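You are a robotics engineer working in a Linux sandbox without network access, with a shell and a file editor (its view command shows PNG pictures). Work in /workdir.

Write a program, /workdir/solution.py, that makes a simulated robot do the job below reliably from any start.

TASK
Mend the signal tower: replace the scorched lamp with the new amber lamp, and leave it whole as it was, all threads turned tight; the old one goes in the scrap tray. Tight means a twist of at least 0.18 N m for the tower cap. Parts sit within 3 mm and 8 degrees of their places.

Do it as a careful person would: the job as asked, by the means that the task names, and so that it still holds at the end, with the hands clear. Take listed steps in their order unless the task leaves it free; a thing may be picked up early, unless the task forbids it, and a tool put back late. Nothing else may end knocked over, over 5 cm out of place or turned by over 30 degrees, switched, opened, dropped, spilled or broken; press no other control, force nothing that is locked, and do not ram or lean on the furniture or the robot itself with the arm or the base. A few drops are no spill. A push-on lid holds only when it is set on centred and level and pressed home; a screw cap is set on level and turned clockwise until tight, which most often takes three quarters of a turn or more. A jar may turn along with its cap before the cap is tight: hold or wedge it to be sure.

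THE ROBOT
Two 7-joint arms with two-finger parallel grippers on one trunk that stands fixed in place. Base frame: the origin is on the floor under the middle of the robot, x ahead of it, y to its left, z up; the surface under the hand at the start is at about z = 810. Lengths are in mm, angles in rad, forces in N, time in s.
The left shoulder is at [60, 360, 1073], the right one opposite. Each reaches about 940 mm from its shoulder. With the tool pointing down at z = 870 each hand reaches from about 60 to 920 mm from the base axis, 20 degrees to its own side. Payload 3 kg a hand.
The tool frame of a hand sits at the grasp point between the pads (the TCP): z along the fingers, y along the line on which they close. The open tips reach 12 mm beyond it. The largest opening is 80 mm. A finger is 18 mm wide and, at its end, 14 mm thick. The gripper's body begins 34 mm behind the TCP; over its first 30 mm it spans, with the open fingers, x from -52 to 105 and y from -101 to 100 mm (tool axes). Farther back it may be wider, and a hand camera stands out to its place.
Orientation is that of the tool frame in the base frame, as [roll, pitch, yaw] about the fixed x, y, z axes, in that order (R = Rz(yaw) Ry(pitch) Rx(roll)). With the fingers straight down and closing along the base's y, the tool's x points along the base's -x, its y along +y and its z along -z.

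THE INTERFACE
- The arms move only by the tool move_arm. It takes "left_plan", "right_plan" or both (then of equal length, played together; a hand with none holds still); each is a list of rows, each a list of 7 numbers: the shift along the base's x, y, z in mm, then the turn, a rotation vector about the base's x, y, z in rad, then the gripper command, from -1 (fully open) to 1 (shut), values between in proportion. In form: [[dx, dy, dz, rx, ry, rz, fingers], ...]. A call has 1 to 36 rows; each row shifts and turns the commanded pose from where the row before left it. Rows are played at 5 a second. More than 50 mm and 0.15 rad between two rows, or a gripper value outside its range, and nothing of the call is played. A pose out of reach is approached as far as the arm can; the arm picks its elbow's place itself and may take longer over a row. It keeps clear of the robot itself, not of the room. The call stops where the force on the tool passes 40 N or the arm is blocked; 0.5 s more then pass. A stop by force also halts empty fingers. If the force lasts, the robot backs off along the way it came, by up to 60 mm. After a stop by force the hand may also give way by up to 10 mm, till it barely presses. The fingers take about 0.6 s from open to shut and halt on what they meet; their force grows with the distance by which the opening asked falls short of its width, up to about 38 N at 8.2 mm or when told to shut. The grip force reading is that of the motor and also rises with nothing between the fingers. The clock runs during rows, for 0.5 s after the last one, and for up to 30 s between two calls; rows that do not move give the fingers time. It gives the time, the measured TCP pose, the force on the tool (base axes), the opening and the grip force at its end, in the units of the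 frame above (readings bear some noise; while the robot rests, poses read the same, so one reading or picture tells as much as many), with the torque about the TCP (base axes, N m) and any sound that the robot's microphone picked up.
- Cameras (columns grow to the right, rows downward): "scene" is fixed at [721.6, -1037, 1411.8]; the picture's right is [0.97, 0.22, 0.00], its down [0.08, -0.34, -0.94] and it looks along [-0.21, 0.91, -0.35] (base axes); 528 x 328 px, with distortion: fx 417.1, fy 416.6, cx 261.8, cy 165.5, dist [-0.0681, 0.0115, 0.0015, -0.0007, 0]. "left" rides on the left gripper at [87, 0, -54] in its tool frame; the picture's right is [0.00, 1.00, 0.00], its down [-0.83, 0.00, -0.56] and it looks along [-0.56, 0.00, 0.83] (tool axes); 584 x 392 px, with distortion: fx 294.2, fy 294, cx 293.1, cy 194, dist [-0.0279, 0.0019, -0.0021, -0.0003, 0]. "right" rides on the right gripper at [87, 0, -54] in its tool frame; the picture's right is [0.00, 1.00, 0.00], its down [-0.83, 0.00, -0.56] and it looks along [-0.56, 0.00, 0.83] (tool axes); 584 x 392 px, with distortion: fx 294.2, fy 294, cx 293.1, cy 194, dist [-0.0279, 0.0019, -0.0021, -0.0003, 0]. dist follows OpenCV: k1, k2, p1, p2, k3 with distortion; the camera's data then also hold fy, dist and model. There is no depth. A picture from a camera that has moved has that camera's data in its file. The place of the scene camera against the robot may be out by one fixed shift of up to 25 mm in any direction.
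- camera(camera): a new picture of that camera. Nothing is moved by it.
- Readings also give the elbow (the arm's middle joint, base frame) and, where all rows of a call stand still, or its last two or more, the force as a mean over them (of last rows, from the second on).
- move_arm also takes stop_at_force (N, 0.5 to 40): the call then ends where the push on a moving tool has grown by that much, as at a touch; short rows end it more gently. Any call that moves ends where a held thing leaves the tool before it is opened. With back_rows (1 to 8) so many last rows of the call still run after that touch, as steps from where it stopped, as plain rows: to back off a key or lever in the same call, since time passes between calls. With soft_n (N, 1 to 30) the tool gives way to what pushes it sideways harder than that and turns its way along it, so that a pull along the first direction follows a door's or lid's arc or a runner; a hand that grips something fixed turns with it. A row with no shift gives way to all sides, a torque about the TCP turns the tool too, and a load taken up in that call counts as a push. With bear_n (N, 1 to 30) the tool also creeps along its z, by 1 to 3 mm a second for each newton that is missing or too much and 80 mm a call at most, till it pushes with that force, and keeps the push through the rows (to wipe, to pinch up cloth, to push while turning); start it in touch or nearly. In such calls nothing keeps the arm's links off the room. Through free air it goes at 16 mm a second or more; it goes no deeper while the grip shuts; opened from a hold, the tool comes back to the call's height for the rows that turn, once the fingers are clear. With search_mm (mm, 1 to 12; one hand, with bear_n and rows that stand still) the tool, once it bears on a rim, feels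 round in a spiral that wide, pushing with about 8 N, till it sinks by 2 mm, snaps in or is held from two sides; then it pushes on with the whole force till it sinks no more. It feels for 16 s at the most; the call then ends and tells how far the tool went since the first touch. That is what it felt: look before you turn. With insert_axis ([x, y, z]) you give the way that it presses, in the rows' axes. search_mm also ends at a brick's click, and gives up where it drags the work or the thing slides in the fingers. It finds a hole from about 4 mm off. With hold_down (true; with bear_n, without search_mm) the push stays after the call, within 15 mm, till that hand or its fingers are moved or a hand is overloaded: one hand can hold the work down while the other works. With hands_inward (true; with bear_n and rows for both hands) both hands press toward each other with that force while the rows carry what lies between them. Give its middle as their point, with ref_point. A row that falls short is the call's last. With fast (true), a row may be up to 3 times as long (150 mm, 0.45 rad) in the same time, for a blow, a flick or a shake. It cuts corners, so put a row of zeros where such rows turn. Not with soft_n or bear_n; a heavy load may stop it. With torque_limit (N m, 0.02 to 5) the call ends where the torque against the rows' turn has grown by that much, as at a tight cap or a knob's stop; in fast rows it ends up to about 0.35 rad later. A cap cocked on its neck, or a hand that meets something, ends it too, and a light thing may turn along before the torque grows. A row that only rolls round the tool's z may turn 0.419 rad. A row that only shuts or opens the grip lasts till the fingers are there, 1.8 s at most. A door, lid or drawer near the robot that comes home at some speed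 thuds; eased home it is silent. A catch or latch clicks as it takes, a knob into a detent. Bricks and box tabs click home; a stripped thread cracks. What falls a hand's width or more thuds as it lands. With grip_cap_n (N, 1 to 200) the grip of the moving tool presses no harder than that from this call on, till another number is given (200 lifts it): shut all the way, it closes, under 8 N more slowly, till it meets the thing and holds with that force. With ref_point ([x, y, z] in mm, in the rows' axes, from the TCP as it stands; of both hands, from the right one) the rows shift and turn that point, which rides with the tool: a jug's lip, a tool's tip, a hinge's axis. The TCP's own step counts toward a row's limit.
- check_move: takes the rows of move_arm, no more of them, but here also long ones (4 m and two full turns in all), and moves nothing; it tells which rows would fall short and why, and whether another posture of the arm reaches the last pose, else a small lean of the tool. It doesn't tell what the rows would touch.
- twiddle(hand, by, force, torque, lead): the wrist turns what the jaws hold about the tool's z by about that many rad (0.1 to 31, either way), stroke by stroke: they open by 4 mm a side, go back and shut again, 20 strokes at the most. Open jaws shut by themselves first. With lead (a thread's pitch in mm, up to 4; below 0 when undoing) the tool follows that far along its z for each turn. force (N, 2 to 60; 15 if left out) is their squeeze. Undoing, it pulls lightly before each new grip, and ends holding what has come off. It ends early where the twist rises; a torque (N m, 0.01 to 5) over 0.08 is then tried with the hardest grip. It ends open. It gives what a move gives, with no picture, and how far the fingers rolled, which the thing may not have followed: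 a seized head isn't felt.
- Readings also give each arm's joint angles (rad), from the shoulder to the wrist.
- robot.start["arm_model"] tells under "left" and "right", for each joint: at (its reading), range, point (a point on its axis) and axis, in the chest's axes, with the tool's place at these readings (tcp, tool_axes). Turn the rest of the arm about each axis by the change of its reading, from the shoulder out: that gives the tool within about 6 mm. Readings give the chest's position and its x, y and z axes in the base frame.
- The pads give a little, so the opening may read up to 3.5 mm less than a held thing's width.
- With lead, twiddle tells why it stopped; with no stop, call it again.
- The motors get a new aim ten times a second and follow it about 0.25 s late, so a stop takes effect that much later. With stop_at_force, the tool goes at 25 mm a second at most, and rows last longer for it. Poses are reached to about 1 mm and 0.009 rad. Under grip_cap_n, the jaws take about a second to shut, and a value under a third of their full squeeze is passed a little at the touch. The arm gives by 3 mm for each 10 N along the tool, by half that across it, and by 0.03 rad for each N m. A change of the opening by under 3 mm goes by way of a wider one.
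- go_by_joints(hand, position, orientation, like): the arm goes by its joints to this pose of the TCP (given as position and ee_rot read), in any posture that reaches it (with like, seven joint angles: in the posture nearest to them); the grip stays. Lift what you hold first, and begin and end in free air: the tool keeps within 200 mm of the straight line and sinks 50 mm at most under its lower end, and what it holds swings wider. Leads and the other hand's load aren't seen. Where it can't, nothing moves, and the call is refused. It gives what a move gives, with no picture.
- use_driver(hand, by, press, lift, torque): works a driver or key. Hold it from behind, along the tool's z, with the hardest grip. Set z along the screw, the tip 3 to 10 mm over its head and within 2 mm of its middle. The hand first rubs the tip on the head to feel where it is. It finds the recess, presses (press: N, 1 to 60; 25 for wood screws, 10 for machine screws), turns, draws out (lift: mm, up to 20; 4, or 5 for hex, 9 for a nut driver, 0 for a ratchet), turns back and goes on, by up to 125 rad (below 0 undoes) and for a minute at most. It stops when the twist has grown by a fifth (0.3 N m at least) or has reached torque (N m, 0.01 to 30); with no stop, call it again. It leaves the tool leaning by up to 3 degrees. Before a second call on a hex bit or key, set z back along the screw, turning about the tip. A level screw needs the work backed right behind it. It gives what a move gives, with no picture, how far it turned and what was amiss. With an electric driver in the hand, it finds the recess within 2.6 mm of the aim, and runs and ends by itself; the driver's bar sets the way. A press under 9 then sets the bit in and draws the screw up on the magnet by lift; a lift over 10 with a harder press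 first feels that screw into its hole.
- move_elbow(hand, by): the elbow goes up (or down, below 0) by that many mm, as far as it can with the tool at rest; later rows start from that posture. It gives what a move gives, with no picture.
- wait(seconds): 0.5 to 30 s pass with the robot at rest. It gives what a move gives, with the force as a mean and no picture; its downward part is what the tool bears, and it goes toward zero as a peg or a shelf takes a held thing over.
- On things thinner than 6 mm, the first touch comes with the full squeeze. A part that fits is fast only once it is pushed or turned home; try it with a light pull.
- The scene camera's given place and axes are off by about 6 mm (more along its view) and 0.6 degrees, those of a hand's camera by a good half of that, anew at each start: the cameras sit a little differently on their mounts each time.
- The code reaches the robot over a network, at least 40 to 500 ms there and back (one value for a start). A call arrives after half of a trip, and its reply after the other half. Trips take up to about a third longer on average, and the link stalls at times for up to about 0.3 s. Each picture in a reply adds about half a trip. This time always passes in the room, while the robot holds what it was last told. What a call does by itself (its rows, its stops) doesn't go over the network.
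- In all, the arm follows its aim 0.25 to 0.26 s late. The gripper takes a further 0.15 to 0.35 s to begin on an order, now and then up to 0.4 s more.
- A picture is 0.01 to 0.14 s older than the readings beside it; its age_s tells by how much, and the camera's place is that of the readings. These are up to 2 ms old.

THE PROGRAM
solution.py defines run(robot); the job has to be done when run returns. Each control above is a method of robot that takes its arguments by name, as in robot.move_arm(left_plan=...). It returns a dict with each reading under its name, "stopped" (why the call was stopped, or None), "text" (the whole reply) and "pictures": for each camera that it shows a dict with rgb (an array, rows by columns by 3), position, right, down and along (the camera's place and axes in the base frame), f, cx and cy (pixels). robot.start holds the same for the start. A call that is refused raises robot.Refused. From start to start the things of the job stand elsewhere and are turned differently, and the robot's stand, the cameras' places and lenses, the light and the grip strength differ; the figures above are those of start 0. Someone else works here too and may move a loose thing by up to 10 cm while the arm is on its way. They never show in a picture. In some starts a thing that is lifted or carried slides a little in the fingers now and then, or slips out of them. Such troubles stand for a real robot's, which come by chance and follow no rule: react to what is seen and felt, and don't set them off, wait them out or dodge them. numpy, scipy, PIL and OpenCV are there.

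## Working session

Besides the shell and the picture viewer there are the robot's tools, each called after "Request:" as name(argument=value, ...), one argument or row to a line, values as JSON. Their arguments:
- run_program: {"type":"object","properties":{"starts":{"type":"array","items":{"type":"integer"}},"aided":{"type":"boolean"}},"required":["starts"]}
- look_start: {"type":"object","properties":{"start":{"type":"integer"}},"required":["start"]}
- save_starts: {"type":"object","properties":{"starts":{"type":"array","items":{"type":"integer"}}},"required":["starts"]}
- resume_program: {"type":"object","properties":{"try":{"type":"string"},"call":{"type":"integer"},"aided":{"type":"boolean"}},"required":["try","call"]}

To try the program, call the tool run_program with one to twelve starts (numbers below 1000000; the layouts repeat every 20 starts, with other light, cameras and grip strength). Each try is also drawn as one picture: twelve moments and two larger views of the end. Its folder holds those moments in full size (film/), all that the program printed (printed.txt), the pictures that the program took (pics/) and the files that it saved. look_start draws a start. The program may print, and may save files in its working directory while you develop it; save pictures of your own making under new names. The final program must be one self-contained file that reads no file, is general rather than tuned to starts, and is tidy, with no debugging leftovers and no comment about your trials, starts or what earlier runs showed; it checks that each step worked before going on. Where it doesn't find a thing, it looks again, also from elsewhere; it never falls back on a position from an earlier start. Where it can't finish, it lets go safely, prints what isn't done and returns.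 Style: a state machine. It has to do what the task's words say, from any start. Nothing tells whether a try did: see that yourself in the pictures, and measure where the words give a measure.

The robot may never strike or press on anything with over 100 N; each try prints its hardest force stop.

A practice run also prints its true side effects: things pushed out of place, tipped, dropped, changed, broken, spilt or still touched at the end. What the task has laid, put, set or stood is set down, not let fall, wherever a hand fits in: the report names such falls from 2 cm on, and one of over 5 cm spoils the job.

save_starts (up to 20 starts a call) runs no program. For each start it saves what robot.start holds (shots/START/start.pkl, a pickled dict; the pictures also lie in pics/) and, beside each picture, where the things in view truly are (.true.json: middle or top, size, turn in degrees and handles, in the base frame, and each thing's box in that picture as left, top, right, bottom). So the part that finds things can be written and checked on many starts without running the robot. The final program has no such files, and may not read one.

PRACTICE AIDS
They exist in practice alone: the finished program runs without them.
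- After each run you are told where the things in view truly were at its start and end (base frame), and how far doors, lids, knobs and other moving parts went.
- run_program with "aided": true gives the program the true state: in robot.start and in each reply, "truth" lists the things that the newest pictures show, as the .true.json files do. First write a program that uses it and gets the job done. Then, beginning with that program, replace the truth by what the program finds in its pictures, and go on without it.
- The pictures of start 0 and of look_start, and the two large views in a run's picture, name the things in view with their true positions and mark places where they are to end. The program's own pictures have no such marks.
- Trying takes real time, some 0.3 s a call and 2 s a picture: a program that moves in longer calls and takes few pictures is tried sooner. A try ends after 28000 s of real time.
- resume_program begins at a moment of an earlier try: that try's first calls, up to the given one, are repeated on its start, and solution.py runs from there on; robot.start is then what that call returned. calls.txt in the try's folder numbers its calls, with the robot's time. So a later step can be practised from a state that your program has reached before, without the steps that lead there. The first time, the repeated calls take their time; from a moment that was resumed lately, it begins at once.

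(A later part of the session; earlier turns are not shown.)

```bash
cd /workdir; cat src/40_room.py src/50_body.py src/60_plan.py
```

```text
# ---------------------------------------------------------------- the room

OWN_SPACE = 300.0            # so far ahead of the robot nothing stands
TRUNK_RADIUS = 70.0


def outside(*gaps):
    """Distance from a solid, given the distances past each pair of its faces."""
    return np.sqrt(sum(np.maximum(gap, 0) ** 2 for gap in gaps)) + np.minimum(np.maximum.reduce(gaps), 0)


def from_cylinder(points, foot, axis, radius, height):
    points = points - foot
    z = points @ axis
    return outside(np.sqrt(np.maximum((points * points).sum(-1) - z * z, 0)) - radius, np.maximum(-z, z - height))


def without_specks(mask):
    """The mask with its small holes filled."""
    holes, _ = ndimage.label(~mask)
    return mask | (np.bincount(holes.ravel()) * CELL ** 2 < 1500)[holes]


class Room:
    """What is known of the desk and of the things on it."""

    def __init__(self):
        self.tower = None            # foot of the lowest lamp
        self.tray = None             # foot and long axis
        self.parts = []
        self.bare = np.zeros(GRID.shape[:2], bool)
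        self.to_clutter = self.to_unknown = np.maximum(OWN_SPACE - GRID[..., 0], 0)
        self.to_edge = np.zeros(GRID.shape[:2])

    @property
    def desk(self):
        return NOMINAL_DESK if self.tower is None else self.tower[2] - STACK_FOOT

    @property
    def rod_top(self):
        return self.desk + ROD_TOP

    def seat(self, level):
        return self.tower + level * LAMP_BODY * UP

    def on_rod(self, part):
        return part.foot is not None and np.linalg.norm((part.foot - self.tower)[:2]) < 12

    @property
    def stack(self):
        return sorted(filter(self.on_rod, self.parts), key=lambda part: part.foot[2])

    @property
    def loose(self):
        return [part for part in self.parts if part.foot is not None and not self.on_rod(part)]

    def past_tray(self, xy):
        """Distance past the tray's outline; below zero inside it."""
        foot, axis = self.tray
        local = np.abs((xy - foot[:2]) @ np.array([axis, np.cross(UP, axis)])[:, :2].T) - TRAY_HALF
        return outside(local[..., 0], local[..., 1])

    def in_tray(self, part):
        return part.foot is not None and self.tray is not None and self.past_tray(part.middle[:2]) < -15

    def map_desk(self, bare, low=False):
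        """Take over maps of the bare desk and of low clutter. The known things stand on desk, and the floor before it is free."""
        bare = bare | (np.linalg.norm(GRID - self.tower[:2], axis=-1) < FOOT_RADIUS + 25)
        for part in self.loose:
            bare |= np.linalg.norm(GRID - part.middle[:2], axis=-1) < RADIUS + 25
        if self.tray:
            bare |= self.past_tray(GRID) < 25
        self.bare = without_specks(bare)
        before = (np.cumsum(ndimage.binary_opening(self.bare, iterations=5), 0) == 0) & (GRID[..., 0] < self.tower[0] - 100)
        free = without_specks(bare | before)
        seams = ndimage.binary_dilation(low & ~free, iterations=4) & ndimage.binary_dilation(free, iterations=4)
        self.to_clutter = CELL * ndimage.distance_transform_edt(free)
        self.to_unknown = CELL * ndimage.distance_transform_edt(without_specks(free | low | seams))
        self.to_edge = CELL * ndimage.distance_transform_edt(self.bare)

    def tower_balls(self):
        top = max([part.foot[2] + part.height for part in self.stack], default=self.tower[2])
        return bar(self.tower - 60 * UP, np.append(self.tower[:2], top - 12), RADIUS + 3)

    def gaps(self, centres, radii, leave_out=None):
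        """For each row of balls, the least distance to each thing."""
        xy, z = centres[..., :2], centres[..., 2] - self.desk
        distances = [z, np.linalg.norm(xy, axis=-1) - TRUNK_RADIUS,
                     np.minimum(outside(at_cells(self.to_clutter, xy), z - LOW_HEIGHT),
                                outside(at_cells(self.to_unknown, xy), z - UNKNOWN_HEIGHT))]
        if self.tower is not None:
            foot = self.tower - STACK_FOOT * UP
            distances += [from_cylinder(centres, foot, UP, radius, height) for radius, height in
                          ((FOOT_RADIUS, FOOT_HEIGHT), (RADIUS, STACK_FOOT), (ROD_RADIUS, ROD_TOP))]
        if self.tray:
            distances.append(outside(np.abs(self.past_tray(xy) + 2) - 2, z - TRAY_HEIGHT))
        for part in self.parts:
            if part.foot is not None and part is not leave_out:
                body = min(part.height, LAMP_BODY)
                distances.append(from_cylinder(centres, part.foot, part.axis, RADIUS, body))
        return np.stack([(distance - radii).min(-1) for distance in distances], -1)

    def free_spots(self, count):
        """The most open places on the desk near the tower."""
        from_tower = np.linalg.norm(GRID - self.tower[:2], axis=-1)
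        spaces = [(self.to_edge, 55, 90), (self.to_unknown, 55, 140), (from_tower, FOOT_RADIUS + 45, 170)]
        spaces += [(np.linalg.norm(GRID - part.middle[:2], axis=-1), 85, 170) for part in self.loose]
        if self.tray:
            spaces.append((self.past_tray(GRID), 45, 120))
        score = -from_tower / 500
        for space, least, ample in spaces:
            score = np.where(space < least, -99, score - np.maximum((ample - space) / (ample - least), 0) ** 2)
        return [np.append(GRID[cell], self.desk) for cell in peaks(score, -50, count, 60)]


# ---------------------------------------------------------------- the robot

FULL_OPENING = 80.0
ROLL_STEP = 0.39
DESK_TILTS = (-33.0, 52.0)   # so far the hand can lean either way with its fingers at the desk


class Trouble(Exception):
    """A step did not go as planned."""


@dataclass
class Grip:
    """A part in a hand, with its foot and axis in the tool frame."""

    hand: str
    part: Part
    foot: np.ndarray
    axis: np.ndarray

    @property
    def tilt(self):
        """The tool's tilt at which the part is upright."""
        return np.degrees(np.arctan2(self.axis[0], -self.axis[2]))

    @property
    def quarters(self):
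        """Quarter turns by which the part is still short of upright when it is set down from this grip."""
        return np.ceil(max(DESK_TILTS[0] - self.tilt, self.tilt - DESK_TILTS[1], 10) / 90 - 10 / 90)

    @property
    def resting_tilt(self):
        """The tool's tilt at which the part is set down."""
        return np.clip(self.tilt - 90 * np.sign(self.tilt) * self.quarters, *DESK_TILTS)

    def place(self, position, orientation):
        """The point on which the part would rest with the tool in this pose."""
        axis = orientation @ self.axis
        return position + orientation @ self.foot - self.part.foot_over(0, axis)


class Body:
    """The robot's latest readings and its elementary moves."""

    def __init__(self, robot):
        self.robot, self.readings = robot, robot.start
        start = robot.start
        self.arms = {hand: Arm(start["arm_model"][hand], np.array(start["chest position"]), start["chest axes"])
                     for hand in HANDS}
        self.mounts = {camera: np.zeros(6) for camera in (*HANDS, "scene")}
        self.openings = dict.fromkeys(HANDS, FULL_OPENING)
        self.grip = None             # the part that is being carried
        self.steadying = None        # the hand that is round the tower's housing
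        position, orientation = self.pose("left")
        picture = start["pictures"]["left"]
        self.eye_in_tool = (picture["position"] - position) @ orientation
        self.sight_in_tool = unit(picture["along"] - 0.15 * np.array(picture["down"])) @ orientation

    def pose(self, hand):
        rotation = Rotation.from_euler("xyz", self.readings[f"{hand}_ee_rot"])
        return np.array(self.readings[f"{hand}_position"], float), rotation.as_matrix()

    def joints(self, hand):
        return np.array(self.readings[f"{hand}_joint angles"], float)

    def width(self, hand):
        return self.readings[f"{hand}_width"]

    def moment(self, hand):
        return self.readings[f"{hand}_moment"]

    def holds(self, hand):
        return self.openings[hand] == 0 and abs(self.width(hand) - 2 * RADIUS) < 4

    def call(self, control, **arguments):
        """Use a control; returns why it was stopped, or None."""
        try:
            self.readings = getattr(self.robot, control)(**arguments)
        except self.robot.Refused as refusal:
            raise Trouble(f"{control} was refused: {refusal}") from refusal
        return self.readings["stopped"]

    def rows(self, hand, count, shift=(0, 0, 0), rotation=(0, 0, 0), **options):
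        """Spread a shift and a turn evenly over so many rows."""
        row = [*(np.concatenate([shift, rotation]) / count).tolist(), 1 - 2 * self.openings[hand] / FULL_OPENING]
        for done in range(0, count, 36):
            stopped = self.call("move_arm", **{f"{hand}_plan": [row] * min(36, count - done)}, **options)
            if stopped:
                return stopped
        return None

    def slide(self, hand, position, orientation=None, step=25.0, **options):
        """Go straight to a pose, by at most `step` mm a row."""
        here, frame = self.pose(hand)
        rotation = np.zeros(3) if orientation is None else turn_between(frame, orientation)
        count = max(np.linalg.norm(position - here) / step, np.linalg.norm(rotation) / 0.1, 1)
        return self.rows(hand, int(np.ceil(count)), position - here, rotation, **options)

    def settle(self, hand, position, orientation):
        """Make up for the little by which a move misses its pose."""
        for _ in range(3):
            if np.linalg.norm((position - self.pose(hand)[0]) * [1, 1, 0.5]) > 0.9:
                self.slide(hand, position, orientation)

    def roll(self, hand, angle, rise=0.0, step=ROLL_STEP, **options):
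        """Turn about the tool's z (above zero: anticlockwise seen from behind it), drawing back by `rise`."""
        back = -self.pose(hand)[1][:, 2]
        return self.rows(hand, int(np.ceil(abs(angle) / step)), rise * back, angle * back, **options)

    def set_fingers(self, hand, opening):
        if self.openings[hand] != opening:
            self.openings[hand] = opening
            self.rows(hand, 1)

    def swing(self, hand, q):
        """Go by the joints to a posture."""
        position, orientation = (a[0] for a in self.arms[hand].pose(q))
        stopped = self.call("go_by_joints", hand=hand, position=position.tolist(), like=q.tolist(),
                            orientation=Rotation.from_matrix(orientation).as_euler("xyz").tolist())
        if stopped:
            raise Trouble(f"the {hand} arm was stopped on its way: {stopped}")

    def in_tool(self, hand):
        """Balls of the hand and of what it holds."""
        grip = self.grip
        if grip and grip.hand == hand:
            return np.vstack([hand_balls(2 * RADIUS), grip.part.balls(grip.foot, grip.axis)])
        return hand_balls(self.width(hand))

    def placed(self, hand, balls):
        position, orientation = self.pose(hand)
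        return np.column_stack([balls[:, :3] @ orientation.T + position, balls[:, 3]])

    def view(self, camera, picture):
        """A picture taken where the arms are now, with what they cover left out."""
        balls = []
        for hand in HANDS:
            own = hand_balls(self.width(hand))
            if hand == camera:
                balls.append(self.placed(hand, own[own[:, 2] > -35] + [0, 0, 0, 1.5]))
            else:
                centres, radii = self.arms[hand].balls(self.joints(hand), own)
                balls.append(np.column_stack([centres[0], radii]))
        return View(picture, self.mounts[camera]).behind(np.vstack(balls))

    def look(self, hand):
        self.call("wait", seconds=0.5)
        return self.view(hand, self.robot.camera(camera=hand)["pictures"][hand])


# ---------------------------------------------------------------- planning

HEADINGS = np.arange(-180, 180, 10.0)
SWIVELS = np.array([-0.9, -0.45, 0.0, 0.45, 0.9])
LEAST_GAP, ROUTE_GAP, ARM_MARGIN = 2.0, 20.0, 20.0
ROLL_MARGIN = 0.5


@dataclass
class Stance:
    """A pose of the tool at its work, and the posture from which it goes straight to it."""

    hand: str
    position: np.ndarray
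    orientation: np.ndarray
    hover: np.ndarray
    cost: float


def cheapest(stances):
    return min(filter(None, stances), key=lambda stance: stance.cost, default=None)


def other(hand):
    return HANDS[1 - HANDS.index(hand)]


class Planner:
    """Chooses postures and routes that keep the arm clear. One arm moves at a time, while the other is parked."""

    def __init__(self, body, room):
        self.body, self.room = body, room
        self.rest, self.chance = {}, np.random.default_rng(0)
        for hand, arm in body.arms.items():
            place = arm.shoulder * [1, 1.15, 1] + [300, 0, 200]
            self.rest[hand] = arm.solve(place, tool_frame(180, 0), [0, -0.6, 0, 2.2, 0, 1.5, 0])[0][0]

    def parked(self, hand):
        """Where an arm stays while the other one works: at rest, unless it steadies the tower."""
        return self.body.joints(hand) if hand == self.body.steadying else self.rest[hand]

    def gaps(self, hand, q, in_tool, leave_out=None, other_at=None):
        """For each posture, the least distance to each thing in the room and to the other arm."""
        arm, other_arm = self.body.arms[hand], self.body.arms[other(hand)]
        (others,), sizes = other_arm.balls(self.parked(other(hand)) if other_at is None else other_at, ROUGH_HAND)
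        centres, radii = arm.balls(q, ROUGH_HAND)
        apart = (cdist(centres.reshape(-1, 3), others) - sizes).min(1).reshape(-1, len(radii)) - radii
        return np.column_stack([self.room.gaps(*arm.balls(q, in_tool), leave_out), apart.min(1) - ARM_MARGIN])

    def postures(self, hand, positions, orientations):
        """Postures with the elbow in several places for each pose: the index of the pose, and the joints."""
        arm = self.body.arms[hand]
        index, swivel = (a.ravel() for a in np.meshgrid(np.arange(len(positions)), SWIVELS))
        side = np.sign(arm.shoulder[1])
        wrist = positions[index] - 200 * orientations[index, :, 2] - arm.shoulder
        bearing = np.arctan2(wrist[:, 1], wrist[:, 0])
        heading = np.arctan2(orientations[index, 0, 1], -orientations[index, 1, 1])
        middle = (arm.low[6] + arm.high[6]) / 2
        seed = np.tile([0.0, 0.3, 0.0, 1.9, 0.0, 1.0, 0.0], (len(index), 1))
        seed[:, 0], seed[:, 2] = -side * bearing - swivel, 1.3 * swivel
        seed[:, 6] = (side * (heading - bearing - np.pi) - middle + np.pi) % (2 * np.pi) - np.pi + middle
        q, reached = arm.solve(positions[index], orientations[index], seed, 30)
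        return index[reached], q[reached]

    def strain(self, hand, q):
        """Cost of postures near the joints' limits, nearly stretched, or with the elbow far over."""
        arm = self.body.arms[hand]
        spare = np.minimum(q - arm.low, arm.high - q)
        return (np.exp(-(spare - JOINT_MARGIN) / 0.12).sum(1) + np.exp((0.7 - q[:, 3]) / 0.15)
                + 0.15 * q[:, 2] ** 2 + 0.05 * q[:, 4] ** 2)

    def stance(self, hand, positions, orientations, run_in, in_tool, leave_out=None, extra=0.0, roll_end=None):
        """The best of these poses to go straight to from the offset `run_in`, or None if none is clear.

        `extra` is a cost for each pose; `roll_end` asks for the last joint near that reading.
        """
        arm = self.body.arms[hand]
        index, q = self.postures(hand, positions, orientations)
        cost = np.broadcast_to(extra, len(positions))[index].astype(float)
        shares = np.linspace(0, 1, int(np.ceil(np.linalg.norm(run_in, axis=-1).max() / 30)) + 1)
        for share in shares:
            if not len(q):
                return None
            q, reached = arm.solve((positions + share * run_in)[index], orientations[index], q, 10)
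            gaps = self.gaps(hand, q, in_tool, leave_out)
            risk = np.exp(-np.maximum(gaps, 0) / 9).sum(1) + self.strain(hand, q)
            cost += risk if share == 0 else risk / len(shares)
            keep = np.flatnonzero(reached & (gaps.min(1) > LEAST_GAP))
            index, q, cost = index[keep], q[keep], cost[keep]
        if not len(q):
            return None
        cost += 0.02 * np.abs(q - self.body.joints(hand)).sum(1)
        if roll_end is not None:
            cost += np.abs(q[:, 6] - roll_end)
        best = cost.argmin()
        return Stance(hand, positions[index[best]], orientations[index[best]], q[best], cost[best])

    def roll_limit(self, hand, sense):
        """Reading of the last joint at which a stroke in this sense (above zero: anticlockwise) ends."""
        arm = self.body.arms[hand]
        return arm.high[6] - ROLL_MARGIN if sense * arm.shoulder[1] > 0 else arm.low[6] + ROLL_MARGIN

    def viewpoint(self, hand, target, distances, tilts, best_heading=None):
        """A stance from which the hand's camera looks at the target, past the tower if that isn't the target."""
        distance, heading, tilt = (a.ravel() for a in np.meshgrid(distances, HEADINGS[::2], tilts))
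        orientations = tool_frame(heading, tilt)
        eyes = target - distance[:, None] * (orientations @ self.body.sight_in_tool)
        extra = distance / 300 + np.abs(tilt - tilts[0]) / 100
        if best_heading is not None:
            extra = extra + (1 - np.cos(np.radians(heading - best_heading))) * 3
        if self.room.tower is not None and np.linalg.norm((target - self.room.tower)[:2]) > FOOT_RADIUS:
            rays = np.linspace(eyes, target + 0 * eyes, 20)
            gap = from_cylinder(rays, self.room.tower - STACK_FOOT * UP, UP, RADIUS, ROD_TOP).min(0)
            extra = extra + 2 * np.exp(-gap / 15)
        return self.stance(hand, eyes - orientations @ self.body.eye_in_tool, orientations, 0 * UP,
                           self.body.in_tool(hand) + [0, 0, 0, 10], extra=extra)

    def waypoints(self, hand, start, goal):
        """Postures above, behind and beside both ends of a way, and the resting posture with the hand turned like them."""
        arm, found = self.body.arms[hand], []
        for end in (start, goal):
            (position,), (orientation,) = arm.pose(end)
            q = np.tile(end, (5, 1))
            for distance in np.arange(50, 401, 70):
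                aside = 1.5 * np.sign(arm.shoulder[1]) * max(distance - 120, 0)
                shifts = [distance * UP, distance * unit(UP - orientation[:, 2]), distance * unit([-1, 0, 1]),
                          (-min(distance, 120), aside, 30), (-0.6 * distance, aside, 0.2 * distance)]
                q, reached = arm.solve(position + np.array(shifts), orientation, q, 15)
                found += list(q[reached])
            found.append(np.append(self.rest[hand][:6], end[6]))
        return found

    def shortest(self, hand, nodes):
        """The shortest clear way by the joints from the first posture to the second through any others, or None."""
        in_tool, other_at = self.body.in_tool(hand), self.body.joints(other(hand))
        gaps = self.gaps(hand, nodes, in_tool, other_at=other_at)
        least = np.minimum(gaps[:2].min(0) - 1, LEAST_GAP)
        usable = (gaps >= least).all(1)
        nodes, gaps = nodes[usable], gaps[usable]
        wanted = np.maximum(np.minimum(gaps - 3, ROUTE_GAP), least)
        lengths = np.linalg.norm((nodes[:, None] - nodes) * [1, 1, 1, 1, 0.5, 0.5, 0.3], axis=-1) + 0.3
        lengths += np.add.outer(*[np.maximum(ROUTE_GAP - gaps.min(1), 0) / 40] * 2)
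        cleared = set()
        for _ in range(400):
            distances, before = dijkstra(lengths, indices=1, return_predecessors=True)
            if np.isinf(distances[0]):
                break
            path = [0]
            while path[-1] != 1:
                path.append(before[path[-1]])
            for a, b in set(zip(path, path[1:])) - cleared:
                steps = np.linspace(nodes[a], nodes[b], int(np.abs(nodes[a] - nodes[b]).max() / 0.03) + 3)
                if any((self.gaps(hand, some, in_tool, other_at=other_at) < np.minimum(wanted[a], wanted[b])).any()
                       for some in (steps[1::8], steps)):
                    lengths[a, b] = lengths[b, a] = np.inf
                    break
                cleared.add((a, b))
            else:
                return nodes[path]
        return None

    def route(self, hand, goal):
        """Postures that lead the arm to the goal; more waypoints are drawn at random if the plain ones don't do."""
        arm, start = self.body.arms[hand], self.body.joints(hand)
        nodes = np.array([start, goal, *self.waypoints(hand, start, goal)])
        for _ in range(4):
            path = self.shortest(hand, nodes)
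            if path is not None:
                return path
            drawn = nodes[self.chance.integers(len(nodes), size=(30, 2))].mean(1) + self.chance.normal(0, 0.2, (30, 7))
            nodes = np.vstack([nodes, np.clip(drawn, arm.low + 0.2, arm.high - 0.2)])
        raise Trouble(f"no clear way for the {hand} arm")

    def travel(self, hand, goal):
        """Bring the arm to a posture, with the other one parked."""
        for arm, q in ((other(hand), self.parked(other(hand))), (hand, goal)):
            if np.abs(self.body.joints(arm) - q).max() > (0.005 if arm == hand else 0.15):
                path = self.route(arm, q)
                for a, b in zip(path, path[1:]):
                    for step in np.linspace(a, b, int(np.abs(b - a)[:6].max() / 1.2) + 2)[1:]:
                        self.body.swing(arm, step)
```

```bash
cd /workdir; sed -n 1,330p src/70_job.py
```

```text
# ---------------------------------------------------------------- the job

GRIP_TILTS = ((0, 20, -20, 32, -32, 40, 46), (5, -5, 10, -10, 15, -15, 26, -29, 50, 55))
DESK_LIFT, ROD_LIFT = 60.0, 22.0
NARROW_OPENING = 62.0
HOUSING_WAIST, HOUSING_RUN_IN, HOUSING_TILTS = 12.0, 90.0, (78, 83, 88)
TOUCH = 3.0                  # N
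TIGHT, STUCK = 0.3, 0.55     # N m: well over what counts as tight, and more than that takes to undo
REGRIP_COST = 4.0
MOST_TROUBLES = 14


class State(Enum):
    FIND = auto()
    SURVEY = auto()
    DECIDE = auto()
    SEARCH = auto()
    UNSCREW = auto()
    TAKE = auto()
    PARK = auto()
    SCRAP = auto()
    THREAD = auto()
    TIGHTEN = auto()
    INSPECT = auto()
    RECOVER = auto()
    LEAVE = auto()
    DONE = auto()


def heading_of(orientation):
    return np.degrees(np.arctan2(orientation[0, 1], -orientation[1, 1]))


def ways_to_hold(part, tilt, headings):
    """Foot and axis in the tool frame, and the headings that give them: a part that isn't vertical allows only two."""
    centre = part.middle + (part.waist - part.height / 2) * abs(part.axis[2]) * UP
    along = np.degrees(np.arctan2(part.axis[1], part.axis[0]))
    for group in [headings] if abs(part.axis[2]) > 0.99 else [[along], [along + 180]]:
        orientation = tool_frame(group[0], tilt)
        yield (part.foot - centre) @ orientation, part.axis @ orientation, group


class Job:
    """The state machine. DECIDE picks each step from where the things are, so a mishap only changes what comes next."""

    def __init__(self, robot):
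        self.body, self.room = Body(robot), Room()
        self.planner = Planner(self.body, self.room)
        self.cap, self.new, self.old = Part("cap"), Part("new lamp", "amber"), None
        self.goal = []               # the parts of the mended tower, from the bottom up
        self.subject = None          # the part that the next step is about
        self.views = []              # the pictures of the survey
        self.hand = HANDS[0]         # the hand that worked last
        self.screwed = True          # whether the cap is on its thread
        self.tight = self.mended = False
        self.troubles = 0

    def run(self):
        state = State.FIND
        while state is not State.DONE:
            try:
                state = getattr(self, state.name.lower())()
            except Trouble as trouble:
                print(f"{state.name}: {trouble}")
                self.troubles += 1
                state = State.RECOVER if self.troubles < MOST_TROUBLES else State.LEAVE
                if self.troubles > MOST_TROUBLES + 2:
                    state = State.DONE

    @property
    def missing(self):
        grip = self.body.grip
        return [part for part in self.room.parts if part.foot is None and not (grip and grip.part is part)]

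    # ---- looking

    def go(self, stance, what):
        if stance is None:
            raise Trouble(f"no clear place for a hand to {what}")
        self.hand = stance.hand
        self.planner.travel(stance.hand, stance.hover)

    def look_at(self, target, hands=HANDS, distances=(220, 280, 340), tilts=(20, 0, 45), heading=None):
        """A picture of the target from a clear place. A hand that holds a part keeps it upright."""
        grip = self.body.grip
        if grip:
            hands, tilts = [grip.hand], [grip.resting_tilt]
        stances = [self.planner.viewpoint(hand, target, distances, tilts, heading) for hand in hands]
        self.go(cheapest(stances), "look from")
        return self.body.look(self.hand)

    def clear_of_held(self, view):
        grip = self.body.grip
        if grip is None:
            return view
        return view.behind(self.body.placed(grip.hand, grip.part.balls(grip.foot, grip.axis)))

    def notice(self, view):
        """Bring the places of the tray and the loose parts up to date, as far as the picture shows them."""
        room, grip = self.room, self.body.grip
        view = self.clear_of_held(view).behind(room.tower_balls())
        if room.tray and edge_support(view, Tray, *room.tray)[1][0] > 70:
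            room.tray = fit_tray(view, *room.tray)
        room.tray = room.tray or find_tray(view, room.desk)
        for part in room.parts:
            if grip and part is grip.part or room.on_rod(part):
                continue
            if part.foot is not None and view.shows_whole(part.shape(), part.foot, part.axis):
                *pose, share = fit_part(view, part, part.foot, part.axis)
                part.foot, part.axis = pose if share > 0.5 else (None, None)
            if part.foot is None:
                part.foot, part.axis = find_part(view, part, room.desk, room.bare | (not self.goal)) or (None, None)

    def check_tower(self, view):
        """Fit the tower, and see whether a part has left its top or a missing one has dropped back on it."""
        room, believed = self.room, self.room.stack
        view, stacks = self.clear_of_held(view), [believed, believed[:-1]]
        if self.cap not in believed:
            stacks += [believed + [part] for part in self.missing if part.colour or len(believed) == LAMP_COUNT]
        fits = [fit_stack(view, stack, room.tower) for stack in stacks]
        best = np.argmax([share + 0.1 * (stack is believed) for stack, (_, share) in zip(stacks, fits)])
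        (foot, share), stack = fits[best], stacks[best]
        if share < 0.5:
            raise Trouble("the tower doesn't look as it should")
        for part in believed:
            part.foot = part.foot + foot - room.tower if part in stack else None
        room.tower = foot
        if len(stack) > len(believed):
            stack[-1].foot, stack[-1].axis = room.seat(len(believed)), UP
        return stack is believed

    def check_grip(self, view):
        """Measure how the part sits in the hand, since it may have slid."""
        grip = self.body.grip
        if not self.body.holds(grip.hand):
            raise Trouble(f"the {grip.part.name} is no longer in the hand")
        foot, axis, share = fit_held(view, grip.part, self.body.pose(grip.hand), grip.foot, grip.axis)
        if share > 0.5:
            grip.foot, grip.axis = foot, axis

    # ---- stances

    def lift_for(self, foot):
        """How far a part with this foot is lifted to be free."""
        on_rod = np.linalg.norm((foot - self.room.tower)[:2]) < 12
        return self.room.rod_top + ROD_LIFT - foot[2] if on_rod else DESK_LIFT

    def put_stance(self, grip, places, tilt, opening=FULL_OPENING, extra=0.0, headings=HEADINGS):
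        """The best stance of this tilt in which the gripped part rests on one of these places."""
        index, heading = (a.ravel() for a in np.meshgrid(np.arange(len(places)), headings))
        orientations = tool_frame(heading, tilt)
        feet = grip.part.foot_over(np.array(places)[index], orientations @ grip.axis)
        return self.planner.stance(grip.hand, feet - orientations @ grip.foot, orientations,
                                   self.lift_for(places[0]) * UP, hand_balls(opening), grip.part,
                                   np.broadcast_to(extra, len(places))[index])

    def seat_stance(self, grip):
        return self.put_stance(grip, [self.room.seat(self.goal.index(grip.part))], grip.tilt)

    def tray_stance(self, grip):
        foot, axis = self.room.tray
        shifts = np.array([(0, 0), (-14, 0), (14, 0), (0, -10), (0, 10)])
        places = foot + TRAY_FLOOR * UP + shifts @ [axis, np.cross(UP, axis)]
        return self.put_stance(grip, places, grip.resting_tilt, NARROW_OPENING, np.abs(shifts).sum(1) / 60)

    def spot_stance(self, grip):
        stances = []
        for spot in self.room.free_spots(12):
            stances.append(self.put_stance(grip, [spot], grip.resting_tilt))
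            if stances[-1] and stances[-1].cost < 1 + 0.3 * len(stances):
                break
        return cheapest(stances)

    def onward_cost(self, grip):
        """How well a part that is held so can be brought to where it has to go."""
        if grip.part is self.old:
            stance = self.tray_stance(grip)
        else:
            stance = self.spot_stance(grip) if self.room.on_rod(grip.part) else self.seat_stance(grip)
        return stance.cost if stance else REGRIP_COST * (1 + grip.quarters)

    def opening_for(self, part):
        return NARROW_OPENING if self.room.in_tray(part) else FULL_OPENING

    def grip_stance(self, part):
        """The stance and grip with which to take a part; in a tight place the search is a finer one."""
        place, best = part.middle - part.rise(part.axis) * UP, (np.inf, None, None)
        for tilts, fineness in zip(GRIP_TILTS, (HEADINGS, np.arange(-180, 180, 5.0))):
            options = []
            for hand, tilt in product(HANDS, tilts):
                for foot, axis, headings in ways_to_hold(part, tilt, fineness):
                    grip = Grip(hand, part, foot, axis)
                    options.append((self.put_stance(grip, [place], tilt, self.opening_for(part), 0, headings), grip))
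            for stance, grip in sorted(filter(all, options), key=lambda option: option[0].cost):
                cost = stance.cost + 0.15 * (grip.hand != self.hand)
                cost += self.onward_cost(grip) if cost < best[0] else 0
                if cost < best[0]:
                    best = (cost, stance, grip)
            if best[1] and best[1].cost < 1.5 and not best[2].quarters:
                break
        return best[1:]

    def cap_stance(self, hand, sense):
        """A stance over the cap with room to turn the hand all round, at the start of a stroke in this sense."""
        angle = np.radians(HEADINGS)
        sweep = np.column_stack([95 * np.cos(angle), 95 * np.sin(angle), 0 * angle - 60, 0 * angle + 22])
        positions = np.tile(self.cap.foot + self.cap.waist * UP, (len(HEADINGS), 1))
        return self.planner.stance(hand, positions, tool_frame(HEADINGS, 0), DESK_LIFT * UP,
                                   np.vstack([hand_balls(FULL_OPENING), sweep]), self.cap,
                                   roll_end=self.planner.roll_limit(hand, -sense))

    def housing_stance(self, hand):
        """A stance with the fingers round the housing under the lamps."""
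        orientations = tool_frame(*(a.ravel() for a in np.meshgrid(HEADINGS, HOUSING_TILTS)))
        back = -unit(orientations[:, :, 2] * [1, 1, 0])
        return self.planner.stance(hand, self.room.tower - HOUSING_WAIST * UP + 4 * back, orientations,
                                   HOUSING_RUN_IN * back, hand_balls(FULL_OPENING))

    # ---- handling

    def come_down(self, position, orientation):
        """Move over a pose and go straight down to it, stopping at any touch."""
        body, hand = self.body, self.hand
        body.slide(hand, np.append(position[:2], body.pose(hand)[0][2]), orientation, stop_at_force=2 * TOUCH)
        if body.slide(hand, position, orientation, stop_at_force=2 * TOUCH):
            raise Trouble("the hand met something on its way down")
        body.settle(hand, position, orientation)

    def close_on(self, name):
        self.body.set_fingers(self.hand, 0)
        if not self.body.holds(self.hand):
            raise Trouble(f"the fingers didn't close on the {name}")

    def take_up(self, part):
        """Lift the part that the fingers have closed on."""
        body, hand = self.body, self.hand
        position, orientation = body.pose(hand)
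        lift = self.lift_for(part.foot)
        options = {"soft_n": 2, "step": 8} if self.room.on_rod(part) else {}
        foot = (part.foot - position) @ orientation * [1, 0, 1]
        body.grip = Grip(hand, part, foot, unit(part.axis @ orientation * [1, 0, 1]))
        part.foot = part.axis = None
        if body.slide(hand, position + lift * UP, **options) or not body.holds(hand):
            raise Trouble(f"the {part.name} didn't come up with the hand")

    def hold_over(self, place, tilt):
        """Hold the part as if it rested on a place in the air."""
        body, grip = self.body, self.body.grip
        orientation = tool_frame(heading_of(body.pose(self.hand)[1]), tilt)
        position = grip.part.foot_over(place, orientation @ grip.axis) - orientation @ grip.foot
        if body.slide(self.hand, position, orientation, stop_at_force=2 * TOUCH):
            raise Trouble(f"the {grip.part.name} was stopped in the air")
        body.settle(self.hand, position, orientation)

    def lower(self, level, **options):
        """Lower the part till it touches; returns how far it then is above the level."""
        body, hand = self.body, self.hand
        target = body.pose(hand)[0] + (level - 5 - body.grip.place(*body.pose(hand))[2]) * UP
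        stopped = body.slide(hand, target, step=3, stop_at_force=TOUCH, **options)
        if not body.holds(hand):
            raise Trouble(f"the {body.grip.part.name} slipped out")
        if not stopped:
            raise Trouble(f"the {body.grip.part.name} came down on nothing")
        return body.grip.place(*body.pose(hand))[2] - level

    def let_go(self, place, opening=FULL_OPENING):
        """Open the fingers, note that the part now rests on the place, and lift the hand clear of it."""
        body, hand, part = self.body, self.hand, self.body.grip.part
        axis = body.pose(hand)[1] @ body.grip.axis
        part.axis = unit(axis * (UP if abs(axis[2]) > 0.7 else 1 - UP))
        body.set_fingers(hand, opening)
        body.grip, part.foot = None, part.foot_over(place, part.axis)
        if body.slide(hand, body.pose(hand)[0] + self.lift_for(place) * UP, stop_at_force=2 * TOUCH):
            raise Trouble(f"the hand caught on something as it left the {part.name}")
        body.set_fingers(hand, FULL_OPENING)

    def set_down(self, stance, opening=FULL_OPENING):
        """Set the held part down where the stance has it, unless something has come into the way."""
        body, room, grip = self.body, self.room, self.body.grip
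        place, tray = grip.place(stance.position, stance.orientation), room.tray
        self.go(stance, "set a part down")
        view = body.look(self.hand)
        self.check_grip(view)
        self.notice(view)
        if any(np.linalg.norm((part.middle - place)[:2]) < 2 * RADIUS + 10 for part in room.loose):
            raise Trouble("something has come to stand on the chosen place")
        if tray and not (room.tray and np.linalg.norm(room.tray[0] - tray[0]) < 8):
            raise Trouble("the tray has been moved")
        self.hold_over(place + (DESK_LIFT - 10) * UP, grip.resting_tilt)
        if self.lower(place[2]) > 5:
            raise Trouble(f"the {grip.part.name} met something before it was down")
        self.let_go(np.append(grip.place(*body.pose(self.hand))[:2], place[2]), opening)
        self.notice(body.look(self.hand))

    def stroke(self, sense):
        """The angle that the hand can still turn in this sense."""
        side = np.sign(self.body.arms[self.hand].shoulder[1])
        return side * (self.planner.roll_limit(self.hand, sense) - self.body.joints(self.hand)[6])

    def steady_tower(self, stance):
        """Grip the tower's housing, so that it can't turn along with the cap."""
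        body, room = self.body, self.room
        self.go(stance, "steady the tower")
        body.set_fingers(self.hand, FULL_OPENING)
        foot, share = fit_standing([body.look(self.hand)], stack_shape(LAMP_COUNT, True), room.tower, [5, 5, 0.01])
        if share < 0.5 or np.linalg.norm(foot - room.tower) > 8:
            raise Trouble("the tower isn't where it was")
        body.steadying = self.hand
        pose = stance.position + foot - room.tower, stance.orientation
        if body.slide(self.hand, *pose, stop_at_force=2 * TOUCH):
            raise Trouble("the hand met something on its way to the housing")
        body.settle(self.hand, *pose)
        self.close_on("housing")

    def release_tower(self):
        body, hand = self.body, self.body.steadying
        if hand:
            body.set_fingers(hand, FULL_OPENING)
            position, orientation = body.pose(hand)
            body.slide(hand, position - HOUSING_RUN_IN * unit(orientation[:, 2] * [1, 1, 0]), stop_at_force=2 * TOUCH)
            body.steadying = None

    def reach_for_cap(self, sense):
        """Steady the tower with one hand, and bring the other one down round the cap, open."""
        body = self.body
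        pairs = [(self.cap_stance(hand, sense), self.housing_stance(other(hand))) for hand in HANDS]
        pairs = [pair for pair in pairs if all(pair)]
        if not pairs:
```

```bash
cd /workdir; sed -n 331,600p src/70_job.py; cat src/90_dev.py
```

```text
            raise Trouble("no clear places for one hand at the cap and the other at the housing")
        turner, holder = min(pairs, key=lambda pair: pair[0].cost + pair[1].cost)
        self.steady_tower(holder)
        stance = self.cap_stance(turner.hand, sense)
        self.go(stance, "turn the cap")
        body.set_fingers(self.hand, FULL_OPENING)
        if not self.check_tower(body.look(self.hand)):
            raise Trouble("the cap isn't on the tower")
        self.come_down(self.cap.foot + self.cap.waist * UP, stance.orientation)

    def regrip_cap(self, sense):
        """Let go of the cap, turn back for another stroke in this sense, and centre the hand on it again."""
        body = self.body
        body.set_fingers(self.hand, FULL_OPENING)
        body.roll(self.hand, self.stroke(-sense))
        body.slide(self.hand, self.cap.foot + self.cap.waist * UP, tool_frame(heading_of(body.pose(self.hand)[1]), 0))

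    def comes_away(self):
        """Pull lightly at what the hand holds, after easing any push from the side."""
        body, hand = self.body, self.hand
        body.rows(hand, 2, soft_n=1)
        start = body.pose(hand)[0][2]
        body.rows(hand, 5, 5 * UP, stop_at_force=TOUCH + 1)
        return body.pose(hand)[0][2] - start > 1.5

    def turn_cap(self, sense, **options):
        """One stroke, following the thread; returns why it was stopped, or None."""
        angle, lead = self.stroke(sense), THREAD_PITCH / (2 * np.pi)
        stopped = self.body.roll(self.hand, angle, lead * angle, **options)
        self.cap.foot = self.cap.foot + lead * (angle - self.stroke(sense)) * UP
        return stopped

    def screw_down(self):
        """One clockwise stroke, which goes on in small steps once the cap resists. Returns whether it got tight."""
        body, hand = self.body, self.hand
        self.screwed = True
        stopped = self.turn_cap(-1, step=0.1, torque_limit=0.2)
        twists = [0]
        while stopped and len(twists) < 12 and self.stroke(-1) < 0.2:
            body.roll(hand, -0.07)
            twists.append(body.moment(hand)[2])
            if min(twists[-2:]) > TIGHT:
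                return True
        return False

    # ---- the states

    def find(self):
        """Find the tower, in the first pictures or from other places at that height."""
        body, room = self.body, self.room
        self.views = [body.view(camera, body.robot.start["pictures"][camera]) for camera in (*HANDS, "scene")]
        room.tower = find_tower(self.views)
        self.views.pop()
        for x, y in ((600, 100), (600, -200), (600, 400), (800, 0), (600, -500), (400, 0)):
            if room.tower is None:
                self.views.append(self.look_at(np.array([x, y, NOMINAL_DESK]), distances=[520], tilts=[20]))
                room.tower = find_tower(self.views[-1:])
        if room.tower is None:
            return State.LEAVE
        room.tower[2] = NOMINAL_DESK + STACK_FOOT
        return State.SURVEY

    def survey(self):
        """Look at the tower from all round with both hands: this sets the cameras right and maps the desk."""
        body, room = self.body, self.room
        lamps = [Part("lamp", "any", room.seat(level), UP) for level in range(LAMP_COUNT)]
        self.cap.foot, self.cap.axis = room.seat(LAMP_COUNT), UP
        room.parts = [*lamps, self.cap, self.new]
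        for view in self.views:
            self.notice(view)
        close = []
        for hand, side in (("right", -1), ("left", 1)):
            for heading, tilts in ((-130, (0, 55)), (100, (0, 55)), (-10, (65, 50))):
                room.map_desk(bare_desk(self.views, room.tower, room.desk, 1))
                close.append(self.look_at(room.seat(2.5), [hand], (200, 240, 280, 320, 360), tilts, side * heading))
                self.views.append(close[-1])
        room.tower = calibrate(close, [body.mounts[hand] for hand in HANDS], room.tower)
        if room.tower is None:
            raise Trouble("the views of the tower don't agree")
        burns = []
        for level, lamp in enumerate(lamps):
            lamp.foot = room.seat(level)
            lamp.colour, burn = read_lamp(close, lamp.foot)
            lamp.name = f"{lamp.colour} lamp"
            burns.append(burn)
        if not all(lamp.colour for lamp in lamps) or max(burns) < 0.08:
            raise Trouble("can't tell the lamps' colours, or which one is scorched")
        self.cap.foot = room.seat(LAMP_COUNT)
        self.old = lamps[np.argmax(burns)]
        self.old.name = "scorched lamp"
        self.goal = [self.new if lamp is self.old else lamp for lamp in lamps] + [self.cap]
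        for view in close:
            self.notice(view)
        known = np.vstack([room.tower_balls(), *(part.balls(part.foot, part.axis) for part in room.loose)])
        room.map_desk(bare_desk(self.views, room.tower, room.desk, 2),
                      low_clutter([view.behind(known) for view in close], room.desk))
        return State.DECIDE

    def decide(self):
        room, grip = self.room, self.body.grip
        if not self.goal:
            return State.SURVEY if room.tower is not None else State.FIND
        stack = room.stack
        sound = stack == self.goal[:len(stack)]
        wanted = self.goal[len(stack)] if sound and stack != self.goal else None
        if grip:
            if grip.part is self.old and room.tray:
                return State.SCRAP
            return State.THREAD if grip.part is wanted else State.PARK
        if not room.tray or self.missing:
            return State.SEARCH
        if not sound:
            self.subject = stack[-1]
            return State.UNSCREW if self.subject is self.cap else State.TAKE
        self.subject = wanted if room.in_tray(self.old) else self.old
        if self.subject:
            return State.TAKE
        return State.INSPECT if self.tight else State.TIGHTEN

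    def search(self):
        """Look over the desk from one place after another till everything is found."""
        room = self.room
        for shift in ((0, 150), (0, -200), (-120, 0), (120, 0), (0, 350), (0, -400)):
            self.notice(self.look_at(np.append(room.tower[:2] + shift, room.desk), distances=(340, 420, 500)))
            if room.tray and not self.missing:
                return State.DECIDE
        raise Trouble("not everything was found")

    def unscrew(self):
        """Turn the cap anticlockwise, stroke by stroke, till a light pull brings it away."""
        body, cap = self.body, self.cap
        self.tight = False
        self.reach_for_cap(1)
        for _ in range(10):
            self.close_on(cap.name)
            free = not self.screwed and self.comes_away()
            if not free:
                self.turn_cap(1, torque_limit=STUCK)
                free = self.comes_away()
            if free:
                self.screwed = False
                cap.foot = np.append(cap.foot[:2], body.pose(self.hand)[0][2] - cap.waist)
                self.release_tower()
                self.take_up(cap)
                return State.DECIDE
            self.regrip_cap(1)
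        raise Trouble("the cap doesn't come off")

    def take(self):
        body, room, part = self.body, self.room, self.subject
        stance, grip = self.grip_stance(part)
        self.go(stance, f"take the {part.name}")
        body.set_fingers(self.hand, self.opening_for(part))
        view = body.look(self.hand)
        if room.on_rod(part):
            self.check_tower(view)
        else:
            self.notice(view)
        if part.foot is None:
            return State.DECIDE
        position = part.foot - stance.orientation @ grip.foot
        if np.linalg.norm(position - stance.position) > 8 or part.axis @ stance.orientation @ grip.axis < 0.98:
            return State.DECIDE
        self.come_down(position, stance.orientation)
        self.close_on(part.name)
        self.take_up(part)
        return State.DECIDE

    def park(self):
        stance = self.spot_stance(self.body.grip)
        if stance is None:
            raise Trouble("no free place on the desk")
        self.set_down(stance)
        return State.DECIDE

    def scrap(self):
        room, grip = self.room, self.body.grip
        self.notice(self.look_at(room.tray[0]))
        stance = room.tray and self.tray_stance(grip)
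        if not stance:
            return State.PARK
        self.set_down(stance, NARROW_OPENING)
        return State.DECIDE

    def thread(self):
        """Lower the held part over the rod till it sits on the one below."""
        body, room, grip = self.body, self.room, self.body.grip
        stance = self.seat_stance(grip)
        if stance is None:
            return State.PARK
        level = self.goal.index(grip.part)
        self.check_tower(self.look_at(room.seat(level), heading=heading_of(stance.orientation)))
        self.go(self.seat_stance(grip), f"set the {grip.part.name} on")
        self.check_grip(body.look(self.hand))
        seat = room.seat(level)
        self.hold_over(np.append(seat[:2], room.rod_top + 5), grip.tilt)
        gap = self.lower(seat[2], soft_n=1)
        if gap > 6:
            body.rows(self.hand, 2, bear_n=4, search_mm=6, insert_axis=[0, 0, -1])
            gap = self.lower(seat[2], soft_n=1)
        if gap > 6:
            raise Trouble(f"the {grip.part.name} doesn't go down the rod")
        self.let_go(seat + (grip.part is self.cap) * gap * UP)
        self.check_tower(body.look(self.hand))
        return State.DECIDE

    def tighten(self):
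        body = self.body
        self.reach_for_cap(-1)
        for _ in range(9):
            self.close_on(self.cap.name)
            self.tight = self.screw_down()
            if self.tight:
                body.set_fingers(self.hand, FULL_OPENING)
                body.slide(self.hand, body.pose(self.hand)[0] + DESK_LIFT * UP, stop_at_force=2 * TOUCH)
                self.release_tower()
                return State.DECIDE
            self.regrip_cap(-1)
        raise Trouble("the cap doesn't get tight")

    def inspect(self):
        self.check_tower(self.look_at(self.room.seat(2.5), tilts=[65, 50]))
        self.mended = True
        return State.LEAVE

    def recover(self):
        """Lift the hand clear, and see again what it holds and what is on the tower."""
        body, room, hand = self.body, self.room, self.hand
        self.release_tower()
        if not body.holds(hand):
            body.grip = None
        if body.grip is None:
            body.set_fingers(hand, max(body.openings[hand], NARROW_OPENING))
        position = body.pose(hand)[0]
        by_tower = room.tower is not None and np.linalg.norm((position - room.tower)[:2]) < FOOT_RADIUS
        rise = (room.rod_top + ROD_LIFT if by_tower else room.desk + DESK_LIFT) + LAMP_BODY - position[2]
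        if rise > 0:
            body.slide(hand, position + rise * UP, step=8, soft_n=2)
        if not body.holds(hand):
            body.grip = None
            body.set_fingers(hand, FULL_OPENING)
        if self.goal:
            view = self.look_at(room.seat(len(room.stack) - 1), distances=(260, 320), tilts=(50, 0))
            self.check_tower(view)
            self.notice(view)
        return State.DECIDE

    def leave(self):
        for hand in HANDS:
            self.planner.travel(hand, self.planner.rest[hand])
        return State.DONE


def run(robot):
    Job(robot).run()


# ---- dev trailer
import os, pickle, time, traceback
np.set_printoptions(precision=1, suppress=True, linewidth=200)
_D = {"n": 0, "truth": {}, "t0": time.time()}


def _log(*a):
    _print(f"[{_D['n']:3d} {time.time() - _D['t0']:4.0f}s]", *a, *_D.pop("shares", []), file=_D.get("log"), flush=True)


_print = print


def print(*a):
    if _D.get("log"):
        _log("!!", *a)
    _print(f"[{_D['n']}]", *a)


def _true(name):
    name = {"cap": "tower cap", "new lamp": "amber lamp"}.get(name, name)
    return _D["truth"].get(name)


def _grab(reply):
    for t in reply.get("truth") or []:
        if "centre" in t:
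            _D["truth"][t["name"]] = t


class _Robot:
    def __init__(self, robot):
        self._r, self.start, self.Refused = robot, robot.start, robot.Refused
        _grab(robot.start)

    def __getattr__(self, name):
        def call(**k):
            reply = getattr(self._r, name)(**k)
            _D["n"] += 1
            _grab(reply)
            if _D.get("record"):
                with open("replies.pkl", "ab") as f:
                    pickle.dump((name, k, dict(reply, pictures={c: {a: b for a, b in p.items() if a != "rgb"} for c, p in (reply.get("pictures") or {}).items()})), f)
            h = k.get("hand") or ("left" if "left_plan" in k else "right" if "right_plan" in k else None)
            if name == "go_by_joints":
                d = np.abs(np.array(reply[h + "_joint angles"]) - k["like"]).max()
                _log("  J", h, np.array(k["position"]), "dq %.2f" % d, np.round(reply[h + "_joint angles"], 2).tolist(), reply["stopped"] or "")
            elif name == "move_arm":
                rows = np.array(k[h + "_plan"])
                o = {a: b for a, b in k.items() if "plan" not in a}
                _log("  M", h[0], len(rows), rows[:, :3].sum(0), "r%.2f" % np.linalg.norm(rows[:, 3:6].sum(0)), "->", reply[h + "_position"], "F", reply[h + "_contact_force"],
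                     "Mz", reply[h + "_moment"][2], "w", reply[h + "_width"], " ".join(f"{a[:6]}={b}" for a, b in o.items()), (reply["stopped"] or "")[8:110])
            elif name == "camera":
                _log("  C", k["camera"])
            return reply
        return call


def _wrap(name, after=None, before=False):
    f = getattr(Job, name)

    def g(self, *a, **k):
        if before:
            _log(name.upper(), getattr(self.subject, "name", "") if name == "take" else "")
        r = f(self, *a, **k)
        if after:
            after(self, r)
        return r
    setattr(Job, name, g)


def _err(name, middle, axis):
    t = _true(name)
    return "" if t is None else f"err {middle - t['centre']} tilt {np.degrees(np.arccos(np.clip(axis[2], -1, 1))):.1f}/{t['tilt']}"


def _parts(job, r=None):
    _log("   parts:", "; ".join(f"{p.name} " + ("?" if p.foot is None else f"{p.foot} {_err(p.name, p.middle, p.axis)}") for p in job.room.parts if not job.room.on_rod(p)),
         "tray", job.room.tray and job.room.tray[0])


def _tower(job, r=None):
    t = _true("blue lamp")
    _log("   tower", job.room.tower, t and job.room.tower + [0, 0, 21.5] - t["centre"])


def _grip(job, r=None):
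    g = job.body.grip
    p, R = job.body.pose(g.hand)
    _log("   grip", g.foot, "tilt %.1f" % g.tilt, _err(g.part.name, p + R @ (g.foot + g.part.height / 2 * g.axis), R @ g.axis))


def _survey(job, r):
    _tower(job)
    _log("   mounts", {h: (m * [1, 1, 1, 1000, 1000, 1000]).round(1).tolist() for h, m in job.body.mounts.items() if h != "scene"}, [p.name for p in job.goal])
    if _D.get("record"): cv2.imwrite("map.png", (job.room.bare * 85 + (job.room.to_unknown > 0) * 85 + (job.room.to_clutter > 0) * 85).astype(np.uint8)[::-1, ::-1])


def _dump(job, r=None):
    state = dict(room=job.room.__dict__, mounts=job.body.mounts, grip=job.body.grip and job.body.grip.__dict__, hand=job.hand, tight=job.tight,
                 readings={k: v for k, v in job.body.readings.items() if k.startswith(("left", "right"))}, goal=job.goal, cap=job.cap, new=job.new, old=job.old, openings=job.body.openings)
    def plain(x):
        if isinstance(x, Part): return ("part", x.name)
        if isinstance(x, dict): return {k: plain(v) for k, v in x.items()}
        if isinstance(x, list): return [plain(v) for v in x]
        return x
    state = plain(state)
    state["parts"] = [p.__dict__ for p in job.room.parts]
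    for k in ("to_unknown", "to_edge", "to_clutter"): state["room"][k] = state["room"][k].astype(np.float16)
    state["extra"] = {k: v for k, v in job.__dict__.items() if isinstance(v, (int, float, bool)) }
    if _D.get("record"): pickle.dump(state, open(f"state{_D['n']:03d}.pkl", "wb"))


def _load(job, path):
    state = pickle.load(open(path, "rb"))
    parts = {p["name"]: Part(**{k: v for k, v in p.items() if k in Part.__dataclass_fields__}) for p in state["parts"]}
    def back(x):
        if isinstance(x, tuple) and isinstance(x[0], str): return parts[x[1]]
        if isinstance(x, dict): return {k: back(v) for k, v in x.items()}
        if isinstance(x, list): return [back(v) for v in x]
        return x.astype(float) if isinstance(x, np.ndarray) and x.dtype == np.float16 else x
    state = back(state)
    job.room.__dict__.update(state["room"])
    for h in HANDS: job.body.mounts[h][:] = state["mounts"][h]
    job.body.openings.update(state["openings"])
    job.body.grip = state["grip"] and Grip(**state["grip"])
    for k in ("hand", "tight", "goal", "cap", "new", "old"): setattr(job, k, state[k])
    job.screwed = state["extra"].get("screwed", False)


for _s in State:
    if _s.name not in ("DONE", "DECIDE"):
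        _wrap(_s.name.lower(), before=True)
_wrap("decide", _dump)
_wrap("notice", _parts)
_wrap("check_tower", _tower)
_wrap("check_grip", _grip)
_wrap("survey", _survey)
_wrap("lower", lambda job, r: _log("   gap %.1f" % r))
def _spy(name):
    f = globals()[name]
    def g(*a, **k):
        r = f(*a, **k)
        _D.setdefault("shares", []).append(f"{name[4:]}:{r[-1]:.2f}")
        return r
    globals()[name] = g
for _n in ("fit_part", "fit_held", "fit_standing"):
    _spy(_n)
_go = Job.go
def _go2(self, stance, what):
    if stance:
        _log("  go", what, stance.hand, "h%.0f" % heading_of(stance.orientation), "t%.0f" % np.degrees(np.arctan2(stance.orientation[2, 0], -stance.orientation[2, 2])), "cost %.2f" % stance.cost)
    _go(self, stance, what)
Job.go = _go2


RESUME = None


def run(robot):
    _D["record"] = True
    _D["log"] = open("log.txt", "w")
    wrapped = _Robot(robot)
    if RESUME:
        wrapped.start = pickle.load(open(f"/workdir/runs/{RESUME[0]}/start.pkl", "rb"))
        _D["n"] = RESUME[1]
    pickle.dump(dict(wrapped.start), open("start.pkl", "wb"))
    job = Job(wrapped)
    if RESUME:
        path = f"/workdir/runs/{RESUME[0]}/state{RESUME[1]:03d}.pkl"
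        _load(job, path)
        job.body.readings = pickle.load(open(path, "rb"))["readings"]
        job.find = lambda: State.DECIDE
    try:
        _experiment(job) if "_experiment" in globals() else job.run()
    except Exception:
        print(traceback.format_exc())
    print("END mended", job.mended, "troubles", job.troubles, "t", "real %.0f" % (time.time() - _D["t0"]))
```

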